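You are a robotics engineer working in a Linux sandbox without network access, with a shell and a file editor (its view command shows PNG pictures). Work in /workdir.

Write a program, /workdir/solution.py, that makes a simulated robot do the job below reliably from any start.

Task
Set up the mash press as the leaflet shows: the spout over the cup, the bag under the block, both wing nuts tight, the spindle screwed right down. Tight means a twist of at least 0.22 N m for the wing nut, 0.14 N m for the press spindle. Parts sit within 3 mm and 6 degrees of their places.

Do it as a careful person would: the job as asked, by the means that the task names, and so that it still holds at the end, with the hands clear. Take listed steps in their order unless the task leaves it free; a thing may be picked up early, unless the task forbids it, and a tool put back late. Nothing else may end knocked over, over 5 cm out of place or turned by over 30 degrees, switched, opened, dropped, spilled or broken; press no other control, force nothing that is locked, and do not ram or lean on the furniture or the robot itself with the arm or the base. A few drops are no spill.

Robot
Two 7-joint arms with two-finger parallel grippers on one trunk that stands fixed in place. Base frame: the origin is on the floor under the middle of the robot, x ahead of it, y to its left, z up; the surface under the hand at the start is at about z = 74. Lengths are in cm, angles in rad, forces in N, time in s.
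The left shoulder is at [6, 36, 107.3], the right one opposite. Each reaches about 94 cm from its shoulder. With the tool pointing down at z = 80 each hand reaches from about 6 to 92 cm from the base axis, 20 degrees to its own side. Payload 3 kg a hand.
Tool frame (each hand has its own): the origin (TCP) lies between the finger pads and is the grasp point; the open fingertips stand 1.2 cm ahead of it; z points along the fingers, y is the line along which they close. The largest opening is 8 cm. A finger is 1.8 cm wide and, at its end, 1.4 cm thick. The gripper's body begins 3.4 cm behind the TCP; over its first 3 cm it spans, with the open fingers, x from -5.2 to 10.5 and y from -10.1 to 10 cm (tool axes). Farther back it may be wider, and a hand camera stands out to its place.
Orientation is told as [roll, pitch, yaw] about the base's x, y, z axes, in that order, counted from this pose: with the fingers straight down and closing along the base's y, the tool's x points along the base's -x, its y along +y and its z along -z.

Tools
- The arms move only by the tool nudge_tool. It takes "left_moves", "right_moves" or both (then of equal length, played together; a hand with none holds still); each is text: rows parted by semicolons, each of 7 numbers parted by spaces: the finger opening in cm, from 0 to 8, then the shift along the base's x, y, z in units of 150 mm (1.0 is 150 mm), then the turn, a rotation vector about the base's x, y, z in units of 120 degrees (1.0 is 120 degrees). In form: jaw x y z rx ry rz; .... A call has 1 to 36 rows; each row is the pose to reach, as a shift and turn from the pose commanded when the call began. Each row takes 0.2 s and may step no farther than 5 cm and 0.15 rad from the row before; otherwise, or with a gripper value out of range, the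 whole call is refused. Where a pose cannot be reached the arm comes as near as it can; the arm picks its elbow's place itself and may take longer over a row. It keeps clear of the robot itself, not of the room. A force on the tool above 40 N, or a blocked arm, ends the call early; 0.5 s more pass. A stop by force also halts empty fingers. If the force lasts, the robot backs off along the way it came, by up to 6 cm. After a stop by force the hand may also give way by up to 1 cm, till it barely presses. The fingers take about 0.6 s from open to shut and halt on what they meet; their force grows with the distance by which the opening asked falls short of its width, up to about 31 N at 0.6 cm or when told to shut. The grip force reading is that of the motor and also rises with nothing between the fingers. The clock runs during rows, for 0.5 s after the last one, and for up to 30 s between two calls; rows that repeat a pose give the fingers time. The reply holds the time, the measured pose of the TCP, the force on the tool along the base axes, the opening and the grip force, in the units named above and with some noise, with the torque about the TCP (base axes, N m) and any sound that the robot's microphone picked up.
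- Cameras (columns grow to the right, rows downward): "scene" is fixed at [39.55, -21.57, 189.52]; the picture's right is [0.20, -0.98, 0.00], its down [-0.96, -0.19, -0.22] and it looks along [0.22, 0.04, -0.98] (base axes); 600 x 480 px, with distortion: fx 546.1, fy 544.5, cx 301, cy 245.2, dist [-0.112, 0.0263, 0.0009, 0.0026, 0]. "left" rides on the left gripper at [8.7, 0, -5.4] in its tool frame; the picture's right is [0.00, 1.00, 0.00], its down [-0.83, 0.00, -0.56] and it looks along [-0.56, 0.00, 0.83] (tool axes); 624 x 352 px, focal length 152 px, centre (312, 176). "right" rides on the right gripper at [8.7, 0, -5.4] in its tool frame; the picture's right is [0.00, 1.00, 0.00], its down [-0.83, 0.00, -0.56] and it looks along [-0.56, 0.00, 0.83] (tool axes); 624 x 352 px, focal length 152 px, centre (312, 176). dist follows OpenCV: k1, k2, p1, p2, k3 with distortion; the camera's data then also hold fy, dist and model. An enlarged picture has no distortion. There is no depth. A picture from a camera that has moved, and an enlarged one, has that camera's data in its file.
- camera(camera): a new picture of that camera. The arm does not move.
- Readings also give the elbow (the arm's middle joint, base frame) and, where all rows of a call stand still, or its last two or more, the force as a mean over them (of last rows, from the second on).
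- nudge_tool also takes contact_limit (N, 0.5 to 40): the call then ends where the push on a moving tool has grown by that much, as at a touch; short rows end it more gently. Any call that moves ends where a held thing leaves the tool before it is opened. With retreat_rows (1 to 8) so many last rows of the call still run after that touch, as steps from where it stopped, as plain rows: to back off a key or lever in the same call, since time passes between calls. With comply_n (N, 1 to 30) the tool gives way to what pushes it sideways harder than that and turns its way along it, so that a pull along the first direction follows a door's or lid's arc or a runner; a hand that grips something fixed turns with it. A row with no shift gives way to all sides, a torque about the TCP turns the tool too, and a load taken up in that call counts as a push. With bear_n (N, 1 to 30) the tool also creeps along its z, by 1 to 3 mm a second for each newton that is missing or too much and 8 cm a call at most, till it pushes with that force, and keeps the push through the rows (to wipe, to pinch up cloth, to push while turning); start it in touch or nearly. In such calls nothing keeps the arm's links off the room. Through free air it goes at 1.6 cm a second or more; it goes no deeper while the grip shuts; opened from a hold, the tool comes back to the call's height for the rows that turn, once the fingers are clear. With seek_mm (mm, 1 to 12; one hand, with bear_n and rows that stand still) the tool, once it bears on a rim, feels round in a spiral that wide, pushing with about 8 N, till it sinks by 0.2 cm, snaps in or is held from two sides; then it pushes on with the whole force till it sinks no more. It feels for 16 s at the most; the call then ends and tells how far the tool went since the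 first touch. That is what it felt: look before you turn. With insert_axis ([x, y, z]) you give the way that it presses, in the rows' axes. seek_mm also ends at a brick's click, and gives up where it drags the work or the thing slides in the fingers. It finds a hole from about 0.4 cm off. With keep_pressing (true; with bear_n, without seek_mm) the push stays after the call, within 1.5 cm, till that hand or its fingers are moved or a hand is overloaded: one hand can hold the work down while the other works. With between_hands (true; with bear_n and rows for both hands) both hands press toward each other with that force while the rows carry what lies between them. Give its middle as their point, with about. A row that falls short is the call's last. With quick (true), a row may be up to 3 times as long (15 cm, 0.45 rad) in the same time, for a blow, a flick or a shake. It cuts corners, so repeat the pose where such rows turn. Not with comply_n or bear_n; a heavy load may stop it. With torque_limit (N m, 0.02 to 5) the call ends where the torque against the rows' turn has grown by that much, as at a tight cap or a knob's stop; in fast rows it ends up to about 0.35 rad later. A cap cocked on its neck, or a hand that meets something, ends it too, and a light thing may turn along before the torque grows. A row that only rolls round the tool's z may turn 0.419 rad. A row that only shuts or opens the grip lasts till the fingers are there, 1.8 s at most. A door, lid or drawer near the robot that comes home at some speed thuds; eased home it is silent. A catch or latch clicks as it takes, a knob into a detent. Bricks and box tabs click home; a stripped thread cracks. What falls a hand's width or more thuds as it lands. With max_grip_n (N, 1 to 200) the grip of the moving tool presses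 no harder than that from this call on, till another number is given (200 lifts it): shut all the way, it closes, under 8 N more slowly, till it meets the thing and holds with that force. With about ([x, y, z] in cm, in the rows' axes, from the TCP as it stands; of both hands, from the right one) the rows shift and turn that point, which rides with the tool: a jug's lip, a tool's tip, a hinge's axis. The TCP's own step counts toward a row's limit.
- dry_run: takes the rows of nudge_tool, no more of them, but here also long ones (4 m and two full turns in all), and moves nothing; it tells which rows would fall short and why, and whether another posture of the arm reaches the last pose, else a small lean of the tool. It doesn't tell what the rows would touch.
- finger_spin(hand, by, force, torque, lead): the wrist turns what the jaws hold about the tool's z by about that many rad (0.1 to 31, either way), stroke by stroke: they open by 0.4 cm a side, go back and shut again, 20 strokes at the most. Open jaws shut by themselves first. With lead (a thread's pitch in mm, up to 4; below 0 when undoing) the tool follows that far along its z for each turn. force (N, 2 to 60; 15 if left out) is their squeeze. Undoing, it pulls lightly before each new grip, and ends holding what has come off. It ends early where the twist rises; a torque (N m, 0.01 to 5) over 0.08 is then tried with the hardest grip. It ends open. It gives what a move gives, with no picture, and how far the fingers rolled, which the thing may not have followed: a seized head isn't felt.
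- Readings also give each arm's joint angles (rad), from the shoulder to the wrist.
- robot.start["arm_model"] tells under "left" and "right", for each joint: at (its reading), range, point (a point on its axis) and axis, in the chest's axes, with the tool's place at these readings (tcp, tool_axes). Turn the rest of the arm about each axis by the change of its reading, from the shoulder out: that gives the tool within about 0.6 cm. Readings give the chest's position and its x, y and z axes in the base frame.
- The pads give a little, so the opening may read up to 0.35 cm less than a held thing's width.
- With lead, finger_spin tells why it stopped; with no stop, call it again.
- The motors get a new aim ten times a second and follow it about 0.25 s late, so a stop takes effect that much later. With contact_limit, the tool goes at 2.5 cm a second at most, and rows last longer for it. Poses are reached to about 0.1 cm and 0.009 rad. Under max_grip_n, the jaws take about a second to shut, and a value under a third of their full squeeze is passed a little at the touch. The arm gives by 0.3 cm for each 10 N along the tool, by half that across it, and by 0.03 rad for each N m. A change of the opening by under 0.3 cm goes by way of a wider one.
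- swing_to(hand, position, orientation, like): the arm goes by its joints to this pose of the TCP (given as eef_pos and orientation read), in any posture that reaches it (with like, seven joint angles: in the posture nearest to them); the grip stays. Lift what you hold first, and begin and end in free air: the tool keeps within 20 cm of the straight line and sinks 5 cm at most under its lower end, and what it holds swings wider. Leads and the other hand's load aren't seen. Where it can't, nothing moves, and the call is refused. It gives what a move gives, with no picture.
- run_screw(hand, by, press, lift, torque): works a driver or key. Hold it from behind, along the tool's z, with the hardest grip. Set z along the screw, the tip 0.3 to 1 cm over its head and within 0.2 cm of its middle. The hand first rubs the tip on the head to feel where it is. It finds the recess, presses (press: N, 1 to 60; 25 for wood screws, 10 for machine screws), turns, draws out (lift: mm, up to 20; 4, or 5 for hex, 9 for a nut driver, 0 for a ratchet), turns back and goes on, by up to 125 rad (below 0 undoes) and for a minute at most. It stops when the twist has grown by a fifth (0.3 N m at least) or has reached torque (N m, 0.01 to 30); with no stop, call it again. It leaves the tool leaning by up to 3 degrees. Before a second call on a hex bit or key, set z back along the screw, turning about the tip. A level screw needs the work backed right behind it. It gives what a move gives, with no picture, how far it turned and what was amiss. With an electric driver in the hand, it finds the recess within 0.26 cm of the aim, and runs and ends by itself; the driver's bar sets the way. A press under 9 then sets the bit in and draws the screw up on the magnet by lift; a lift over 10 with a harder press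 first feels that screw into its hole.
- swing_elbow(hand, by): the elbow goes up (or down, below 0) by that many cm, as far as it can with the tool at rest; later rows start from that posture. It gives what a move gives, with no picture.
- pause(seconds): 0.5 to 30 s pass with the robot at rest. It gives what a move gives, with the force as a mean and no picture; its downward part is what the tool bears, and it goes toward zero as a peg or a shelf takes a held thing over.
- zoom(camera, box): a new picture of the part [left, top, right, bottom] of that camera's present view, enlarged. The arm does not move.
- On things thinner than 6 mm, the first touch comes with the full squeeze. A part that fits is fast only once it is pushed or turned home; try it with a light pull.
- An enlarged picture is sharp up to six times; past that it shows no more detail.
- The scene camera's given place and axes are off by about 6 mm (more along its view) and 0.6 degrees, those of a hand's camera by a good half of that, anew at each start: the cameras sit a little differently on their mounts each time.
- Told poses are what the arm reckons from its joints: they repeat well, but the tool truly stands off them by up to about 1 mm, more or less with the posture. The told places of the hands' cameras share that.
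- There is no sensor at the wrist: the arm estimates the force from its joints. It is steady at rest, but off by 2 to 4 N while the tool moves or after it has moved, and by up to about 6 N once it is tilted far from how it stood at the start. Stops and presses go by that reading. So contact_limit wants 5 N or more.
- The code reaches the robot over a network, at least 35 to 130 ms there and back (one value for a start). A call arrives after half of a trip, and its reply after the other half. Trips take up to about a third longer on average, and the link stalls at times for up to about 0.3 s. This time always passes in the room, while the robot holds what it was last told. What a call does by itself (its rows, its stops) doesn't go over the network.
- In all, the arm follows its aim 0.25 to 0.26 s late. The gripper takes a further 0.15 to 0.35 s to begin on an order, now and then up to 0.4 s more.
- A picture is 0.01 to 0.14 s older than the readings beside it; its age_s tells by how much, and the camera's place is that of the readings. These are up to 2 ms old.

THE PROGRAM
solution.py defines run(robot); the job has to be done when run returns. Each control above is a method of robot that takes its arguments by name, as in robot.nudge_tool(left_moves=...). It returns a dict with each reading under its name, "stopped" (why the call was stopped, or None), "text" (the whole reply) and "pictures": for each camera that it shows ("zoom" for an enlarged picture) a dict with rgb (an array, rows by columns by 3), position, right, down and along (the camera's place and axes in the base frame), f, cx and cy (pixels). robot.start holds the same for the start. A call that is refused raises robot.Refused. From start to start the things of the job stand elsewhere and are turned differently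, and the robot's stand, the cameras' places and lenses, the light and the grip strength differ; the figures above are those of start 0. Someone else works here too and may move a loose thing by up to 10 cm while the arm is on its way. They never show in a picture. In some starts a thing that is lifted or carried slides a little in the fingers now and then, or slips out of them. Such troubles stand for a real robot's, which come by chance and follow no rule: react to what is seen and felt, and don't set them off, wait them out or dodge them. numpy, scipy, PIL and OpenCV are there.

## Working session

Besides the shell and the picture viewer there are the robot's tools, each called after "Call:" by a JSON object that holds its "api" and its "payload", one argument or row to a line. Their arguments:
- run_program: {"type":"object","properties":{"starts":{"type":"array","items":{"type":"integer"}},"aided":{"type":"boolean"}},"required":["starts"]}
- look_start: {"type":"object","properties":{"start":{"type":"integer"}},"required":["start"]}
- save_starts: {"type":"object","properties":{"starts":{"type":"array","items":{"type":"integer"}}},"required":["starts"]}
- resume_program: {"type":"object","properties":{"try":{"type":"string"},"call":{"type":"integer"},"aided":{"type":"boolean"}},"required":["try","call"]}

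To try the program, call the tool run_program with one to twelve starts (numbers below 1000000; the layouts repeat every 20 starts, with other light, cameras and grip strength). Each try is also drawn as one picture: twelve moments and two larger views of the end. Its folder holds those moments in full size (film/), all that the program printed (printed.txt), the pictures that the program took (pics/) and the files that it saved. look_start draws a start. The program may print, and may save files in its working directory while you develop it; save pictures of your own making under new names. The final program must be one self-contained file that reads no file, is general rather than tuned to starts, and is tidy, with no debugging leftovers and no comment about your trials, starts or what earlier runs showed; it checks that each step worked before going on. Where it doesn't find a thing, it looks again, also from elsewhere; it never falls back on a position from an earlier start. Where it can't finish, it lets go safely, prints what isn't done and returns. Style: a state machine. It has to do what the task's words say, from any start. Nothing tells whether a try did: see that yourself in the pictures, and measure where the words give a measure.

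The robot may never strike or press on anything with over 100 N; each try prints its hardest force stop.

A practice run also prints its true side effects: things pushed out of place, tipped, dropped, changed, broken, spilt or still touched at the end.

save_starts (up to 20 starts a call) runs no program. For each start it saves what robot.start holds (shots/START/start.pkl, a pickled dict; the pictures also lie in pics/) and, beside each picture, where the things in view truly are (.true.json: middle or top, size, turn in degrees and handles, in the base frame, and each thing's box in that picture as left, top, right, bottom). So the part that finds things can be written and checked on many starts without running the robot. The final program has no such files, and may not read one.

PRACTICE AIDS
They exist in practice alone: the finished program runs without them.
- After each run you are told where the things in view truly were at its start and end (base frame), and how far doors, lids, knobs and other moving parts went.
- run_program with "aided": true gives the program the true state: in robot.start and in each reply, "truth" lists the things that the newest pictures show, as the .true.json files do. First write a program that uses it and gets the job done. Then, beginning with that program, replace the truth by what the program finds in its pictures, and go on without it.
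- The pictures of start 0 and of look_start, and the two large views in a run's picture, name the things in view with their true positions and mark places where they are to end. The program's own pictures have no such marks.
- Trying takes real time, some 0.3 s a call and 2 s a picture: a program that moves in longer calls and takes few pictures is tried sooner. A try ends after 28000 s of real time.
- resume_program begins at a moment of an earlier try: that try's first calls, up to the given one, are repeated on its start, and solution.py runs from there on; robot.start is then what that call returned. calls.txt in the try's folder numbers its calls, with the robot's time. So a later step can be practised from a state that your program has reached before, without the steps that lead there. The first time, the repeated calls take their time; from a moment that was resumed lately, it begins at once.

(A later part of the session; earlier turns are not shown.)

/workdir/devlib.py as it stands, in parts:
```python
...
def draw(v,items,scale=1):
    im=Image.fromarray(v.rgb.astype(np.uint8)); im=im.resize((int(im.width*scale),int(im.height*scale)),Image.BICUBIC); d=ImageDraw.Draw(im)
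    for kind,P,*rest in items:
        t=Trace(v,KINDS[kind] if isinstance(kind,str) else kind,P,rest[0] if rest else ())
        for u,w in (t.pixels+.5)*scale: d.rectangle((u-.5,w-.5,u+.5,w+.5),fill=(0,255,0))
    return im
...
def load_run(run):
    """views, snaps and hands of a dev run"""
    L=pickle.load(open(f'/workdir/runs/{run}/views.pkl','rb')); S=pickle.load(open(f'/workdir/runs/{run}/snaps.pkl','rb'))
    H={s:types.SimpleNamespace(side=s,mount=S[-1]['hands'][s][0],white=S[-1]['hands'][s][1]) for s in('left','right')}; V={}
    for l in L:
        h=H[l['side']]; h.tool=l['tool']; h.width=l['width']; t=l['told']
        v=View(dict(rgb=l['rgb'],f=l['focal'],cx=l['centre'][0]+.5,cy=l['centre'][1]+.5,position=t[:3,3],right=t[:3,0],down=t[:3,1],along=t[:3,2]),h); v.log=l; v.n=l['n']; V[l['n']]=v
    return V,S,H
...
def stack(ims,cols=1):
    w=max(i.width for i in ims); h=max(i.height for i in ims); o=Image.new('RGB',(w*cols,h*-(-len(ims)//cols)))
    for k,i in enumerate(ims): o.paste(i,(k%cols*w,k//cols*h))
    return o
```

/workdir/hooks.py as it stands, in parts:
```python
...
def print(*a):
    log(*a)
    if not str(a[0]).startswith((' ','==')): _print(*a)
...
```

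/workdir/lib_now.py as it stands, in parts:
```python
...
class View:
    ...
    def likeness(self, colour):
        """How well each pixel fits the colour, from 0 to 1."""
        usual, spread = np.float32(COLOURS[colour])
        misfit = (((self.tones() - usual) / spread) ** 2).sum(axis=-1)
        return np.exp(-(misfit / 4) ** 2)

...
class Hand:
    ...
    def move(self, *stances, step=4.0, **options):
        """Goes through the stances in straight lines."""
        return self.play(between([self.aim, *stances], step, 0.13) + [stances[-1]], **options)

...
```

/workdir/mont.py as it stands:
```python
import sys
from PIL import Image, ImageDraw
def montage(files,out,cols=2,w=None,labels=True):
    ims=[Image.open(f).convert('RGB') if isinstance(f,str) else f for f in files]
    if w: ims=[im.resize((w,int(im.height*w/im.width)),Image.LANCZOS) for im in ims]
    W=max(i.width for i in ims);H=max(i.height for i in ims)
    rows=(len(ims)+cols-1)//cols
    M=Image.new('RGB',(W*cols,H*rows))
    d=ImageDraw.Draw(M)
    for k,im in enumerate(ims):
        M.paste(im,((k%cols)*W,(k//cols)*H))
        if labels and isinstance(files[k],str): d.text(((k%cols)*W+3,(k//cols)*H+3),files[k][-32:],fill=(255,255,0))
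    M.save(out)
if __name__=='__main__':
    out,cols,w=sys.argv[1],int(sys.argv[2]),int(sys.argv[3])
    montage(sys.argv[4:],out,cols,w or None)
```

Call:
{"api": "resume_program", "payload": {
  "try": "038_start9",
  "call": 148,
  "aided": true
}}

```text
start 9: the program crashed; ended at 387 s after 11 calls; force stops 1, the hardest at 40 N; side effects: mp follower is still touched; picture: runs/042_start9/film.png
truly, at the start (base frame, cm): drip cup middle [55.4, -8.6, 75.8], turned 133.0 degrees; drip pan middle [62.7, 7.9, 75.0], turned -146.0 degrees; perforated barrel middle [78.3, -10.7, 77.3], turned 39.0 degrees; cassava mash bag middle [79.2, 10.1, 76.6], turned -128.0 degrees; pressing block middle [73.9, -37.9, 75.8], turned 128.0 degrees; cross beam middle [44.5, -31.9, 75.4], turned 27.0 degrees; wing nut middle [62.6, -36.2, 75.2], turned -135.0 degrees; wing nut middle [60.6, -45.6, 75.2], turned -162.0 degrees; press spindle middle [83.9, -46.9, 75.5], turned -4.0 degrees
truly, at the end (base frame, cm): drip cup middle [57.0, -19.0, 76.4], turned 134.0 degrees; drip pan middle [65.3, -19.1, 79.5], turned -91.0 degrees; perforated barrel middle [67.1, -19.3, 82.3], turned 41.0 degrees; cassava mash bag middle [67.0, -19.0, 82.0], turned -120.0 degrees; pressing block middle [67.1, -19.5, 86.5], turned -150.0 degrees; cross beam middle [44.5, -31.9, 75.4], turned 27.0 degrees; wing nut middle [62.6, -36.2, 75.2], turned -135.0 degrees; wing nut middle [60.6, -45.6, 75.2], turned -162.0 degrees; press spindle middle [83.9, -46.9, 75.5], turned -4.0 degrees; leaflet middle [95.0, -17.7, 87.3], turned -90.0 degrees; spindle holder middle [73.1, -48.5, 75.8], turned -90.0 degrees
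goal [ 66.98 -18.87  88.37   0.98  -0.12   0.08] block
(0.3, 0) touch [ 0.41  0.   -0.   -0.   -0.   -0.  ] False
   up [67.31, -18.92, 90.8] [-0.005, 0.152, 0.976] F [-2.3, -1.0, -1.0] T [0.02, -0.15, -0.23] 2.71  [([67.3, -19.0, 89.0], -148.0, 5)]
(0, -0.35) touch [ 0.07 -0.21  0.32 -0.    0.   -0.  ] True
Traceback (most recent call last):
  File "solution.py", line 21, in run
    print('   seek',(h.stance-goal),round(r['time']-t,1),r['stopped'][30:100],h.width)
                                                         ~~~~~~~~~~~~^^^^^^^^
TypeError: 'NoneType' object is not subscriptable
```

```bash
cd /workdir; for r in 040 041 042; do cut -c1-200 runs/${r}_start9/printed.txt | sed -E 's/ T \[[^]]*\]//'; done
```

```text
goal [ 66.99 -18.98  97.48   2.21   0.52   0.39] spindle
(0.3, 0) touch [ 0.23  0.03  4.4   0.   -0.    0.01] True
   seek [ 0.    0.07  1.3   0.01 -0.   -0.02] 4.9  it sank and bears again, or is held from two sides; the commanded pos 4.86
   up [67.02, -18.91, 103.66] [-0.023, -0.634, 2.234] F [-3.6, -1.4, -2.5] 4.84  [([67.0, -18.9, 99.3], -145.0, 0)]
(0, -0.35) touch [ 0.03 -0.39  4.66 -0.   -0.   -0.  ] True
   seek [ 0.02  0.03  1.33  0.01  0.02 -0.  ] 6.9  it sank and bears again, or is held from two sides; the commanded pos 4.84
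   up [67.06, -18.98, 103.63] [-0.024, -0.663, 2.229] F [-4.6, -1.2, -0.7] 4.84  [([67.1, -19.0, 99.3], -147.0, 0)]
(-0.4, 0.4) touch [-0.29  0.35  4.32  0.   -0.   -0.01] True
   seek [-0.05  0.16  1.33  0.    0.01 -0.01] 4.3  it sank and bears again, or is held from two sides; the commanded pos 4.84
   up [66.94, -18.83, 103.66] [-0.014, -0.651, 2.224] F [-3.8, -1.5, -1.7] 4.84  [([67.0, -18.9, 99.3], -147.0, 0)]
(0, 0.2) touch [-0.06  0.15  1.35 -0.   -0.    0.  ] True
   up [67.03, -18.79, 103.62] [0.005, -0.644, 2.211] F [-3.2, -1.6, -2.2] 4.84  [([67.1, -18.9, 99.3], -147.0, 0)]
(0, 0) touch [-0.04  0.12  1.34  0.    0.    0.  ] True
   up [67.02, -18.93, 103.62] [-0.005, -0.644, 2.219] F [-2.9, -1.2, -0.9] 4.84  [([67.1, -19.0, 99.2], -148.0, 0)]
goal [ 66.98 -18.92  91.6    1.57   0.     0.  ] beam
(0.3, 0) touch [0.29 0.02 3.63 0.01 0.01 0.  ] True
   seek [ 0.7  -0.18  2.63  0.02  0.06 -0.  ] 7.2  it sank and bears again, or is held from two sides; the commanded pos 3.54
   up [67.64, -19.1, 96.8] [-0.005, -0.054, 1.594] F [-0.7, -0.5, -2.7] 3.54  [([67.7, -19.1, 96.6], 85.0, 7)]
(0, -0.35) touch [ 0.03 -0.3   3.61  0.   -0.   -0.  ] True
   seek [-0.63  0.14  2.56  0.02 -0.11 -0.01] 19.0  it sank and bears again, or is held from two sides; the commanded pos 3.54
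   up [66.22, -18.74, 94.43] [0.007, 0.129, 1.579] F [-1.8, -2.6, -2.7] 3.54 stopped in row 7 (right hand): [([66.2, -18.8, 94.2], 84.0, 8)]
(-0.4, 0.4) touch [-0.39  0.53  3.59  0.    0.01 -0.01] True
   seek [-0.6   0.11  2.6   0.02 -0.11 -0.01] 8.3  it sank and bears again, or is held from two sides; the commanded pos 3.54
   up [66.27, -18.63, 95.06] [0.007, 0.126, 1.581] F [7.9, 8.7, -32.4] 3.54  [([66.3, -18.7, 94.8], 84.0, 12)]
(0, 0.2) touch [0.08 0.07 0.77 0.   0.   0.  ] True
   seek [ 0.05  0.07  0.27 -0.05 -0.    0.01] 12.8  it sank and bears again, or is held from two sides; the commanded pos 3.56
   up [67.04, -18.82, 96.76] [0.005, 0.0, 1.522] F [-1.6, -0.4, -1.4] 3.56  [([67.0, -18.9, 96.3], 90.0, 0)]
(0, 0) touch [ 0.02  0.05  3.86  0.   -0.    0.  ] True
   seek [ 0.   -0.01  0.26 -0.06 -0.04 -0.  ] 5.8  it sank and bears again, or is held from two sides; the commanded pos 3.54
   up [67.05, -18.96, 96.74] [-0.009, 0.037, 1.51] F [-0.3, -0.4, -1.6] 3.54  [([67.0, -19.0, 96.3], 90.0, 0)]
goal [ 66.98 -18.87  88.37   0.98  -0.12   0.08] block
(0.3, 0) touch [ 0.41  0.   -0.   -0.   -0.   -0.  ] False
   up [67.31, -18.92, 90.8] [-0.005, 0.152, 0.976] F [-2.3, -1.0, -1.0] 2.71  [([67.3, -19.0, 89.0], -148.0, 5)]
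(0, -0.35) touch [ 0.07 -0.21  0.32 -0.    0.   -0.  ] True
Traceback (most recent call last):
  File "solution.py", line 21, in run
    print('   seek',(h.stance-goal),round(r['time']-t,1),r['stopped'][30:100],h.width)
                                                         ~~~~~~~~~~~~^^^^^^^^
TypeError: 'NoneType' object is not subscriptable
```

```bash
cd /workdir; grep -h -i "short" runs/03[678]*/log.txt | cut -c150-420 | sort | uniq -c | sort -rn | head -5; grep -h -c "commanded pose is now" runs/038_start9/log.txt; cat > t_v.py <<'E'
from devlib import *
ims=[]
for run,ns in (('037_start9',(58,66)),('037_start12',(52,62)),('038_start12',(144,152)),('038_start12',(246,252)),('038_start17',(277,285))):
    V,S,H=load_run(run)
    k=[n for n in V if ns[0]<=n<=ns[1]][-2:]; print(run,k)
    for n in k: ims.append(draw(V[n],[]))
stack(ims,2).save('tmp/v.png')
E
python3 t_v.py
```

```text
4
037_start9 [61, 65]
037_start12 [59, 61]
038_start12 [149, 152]
038_start12 [250, 252]
038_start17 [281, 285]
```

View /workdir/tmp/v.png

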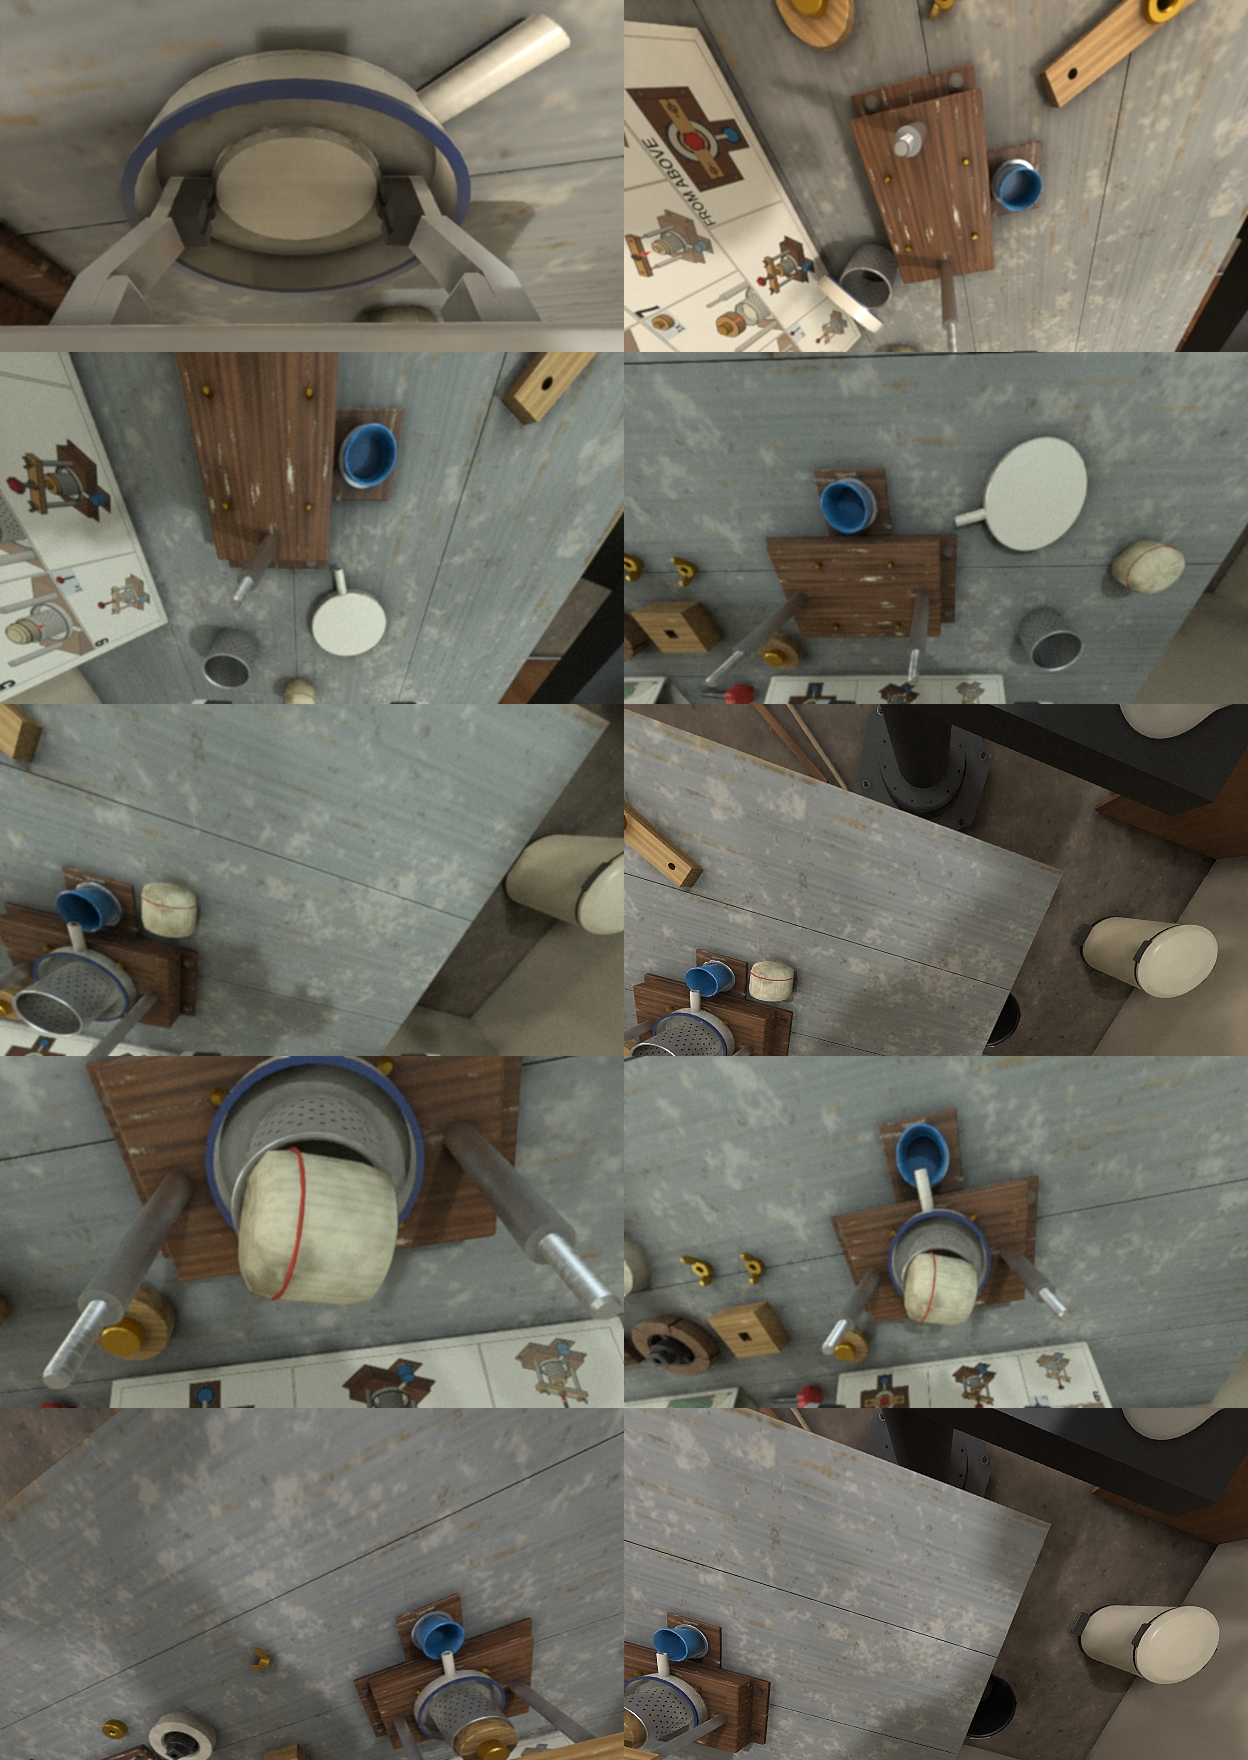

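```bash
cd /workdir; cp -r src src_v2
cat > t_col2.py <<'E'
from devlib import *
COLOURS['bright']=((0.02,0.04,0.45),(0.05,0.08,0.13))
COLOURS['mesh']=((0.0,0.0,-0.75),(0.05,0.06,0.35))
rows=[]
for run,n in (('037_start12',61),('038_start12',149),('038_start19',65),('038_start14',51),('037_start9',65),('038_start17',281)):
    V,S,H=load_run(run); v=V[n]
    ims=[draw(v,[])]+[Image.fromarray(np.uint8(255*v.likeness(c))).convert('RGB') for c in ('bright','mesh','cream')]
    rows+=[i.resize((468,264)) for i in ims]
stack(rows,4).save('tmp/v.png')
E
python3 t_col2.py
```

```text
(no output)
```

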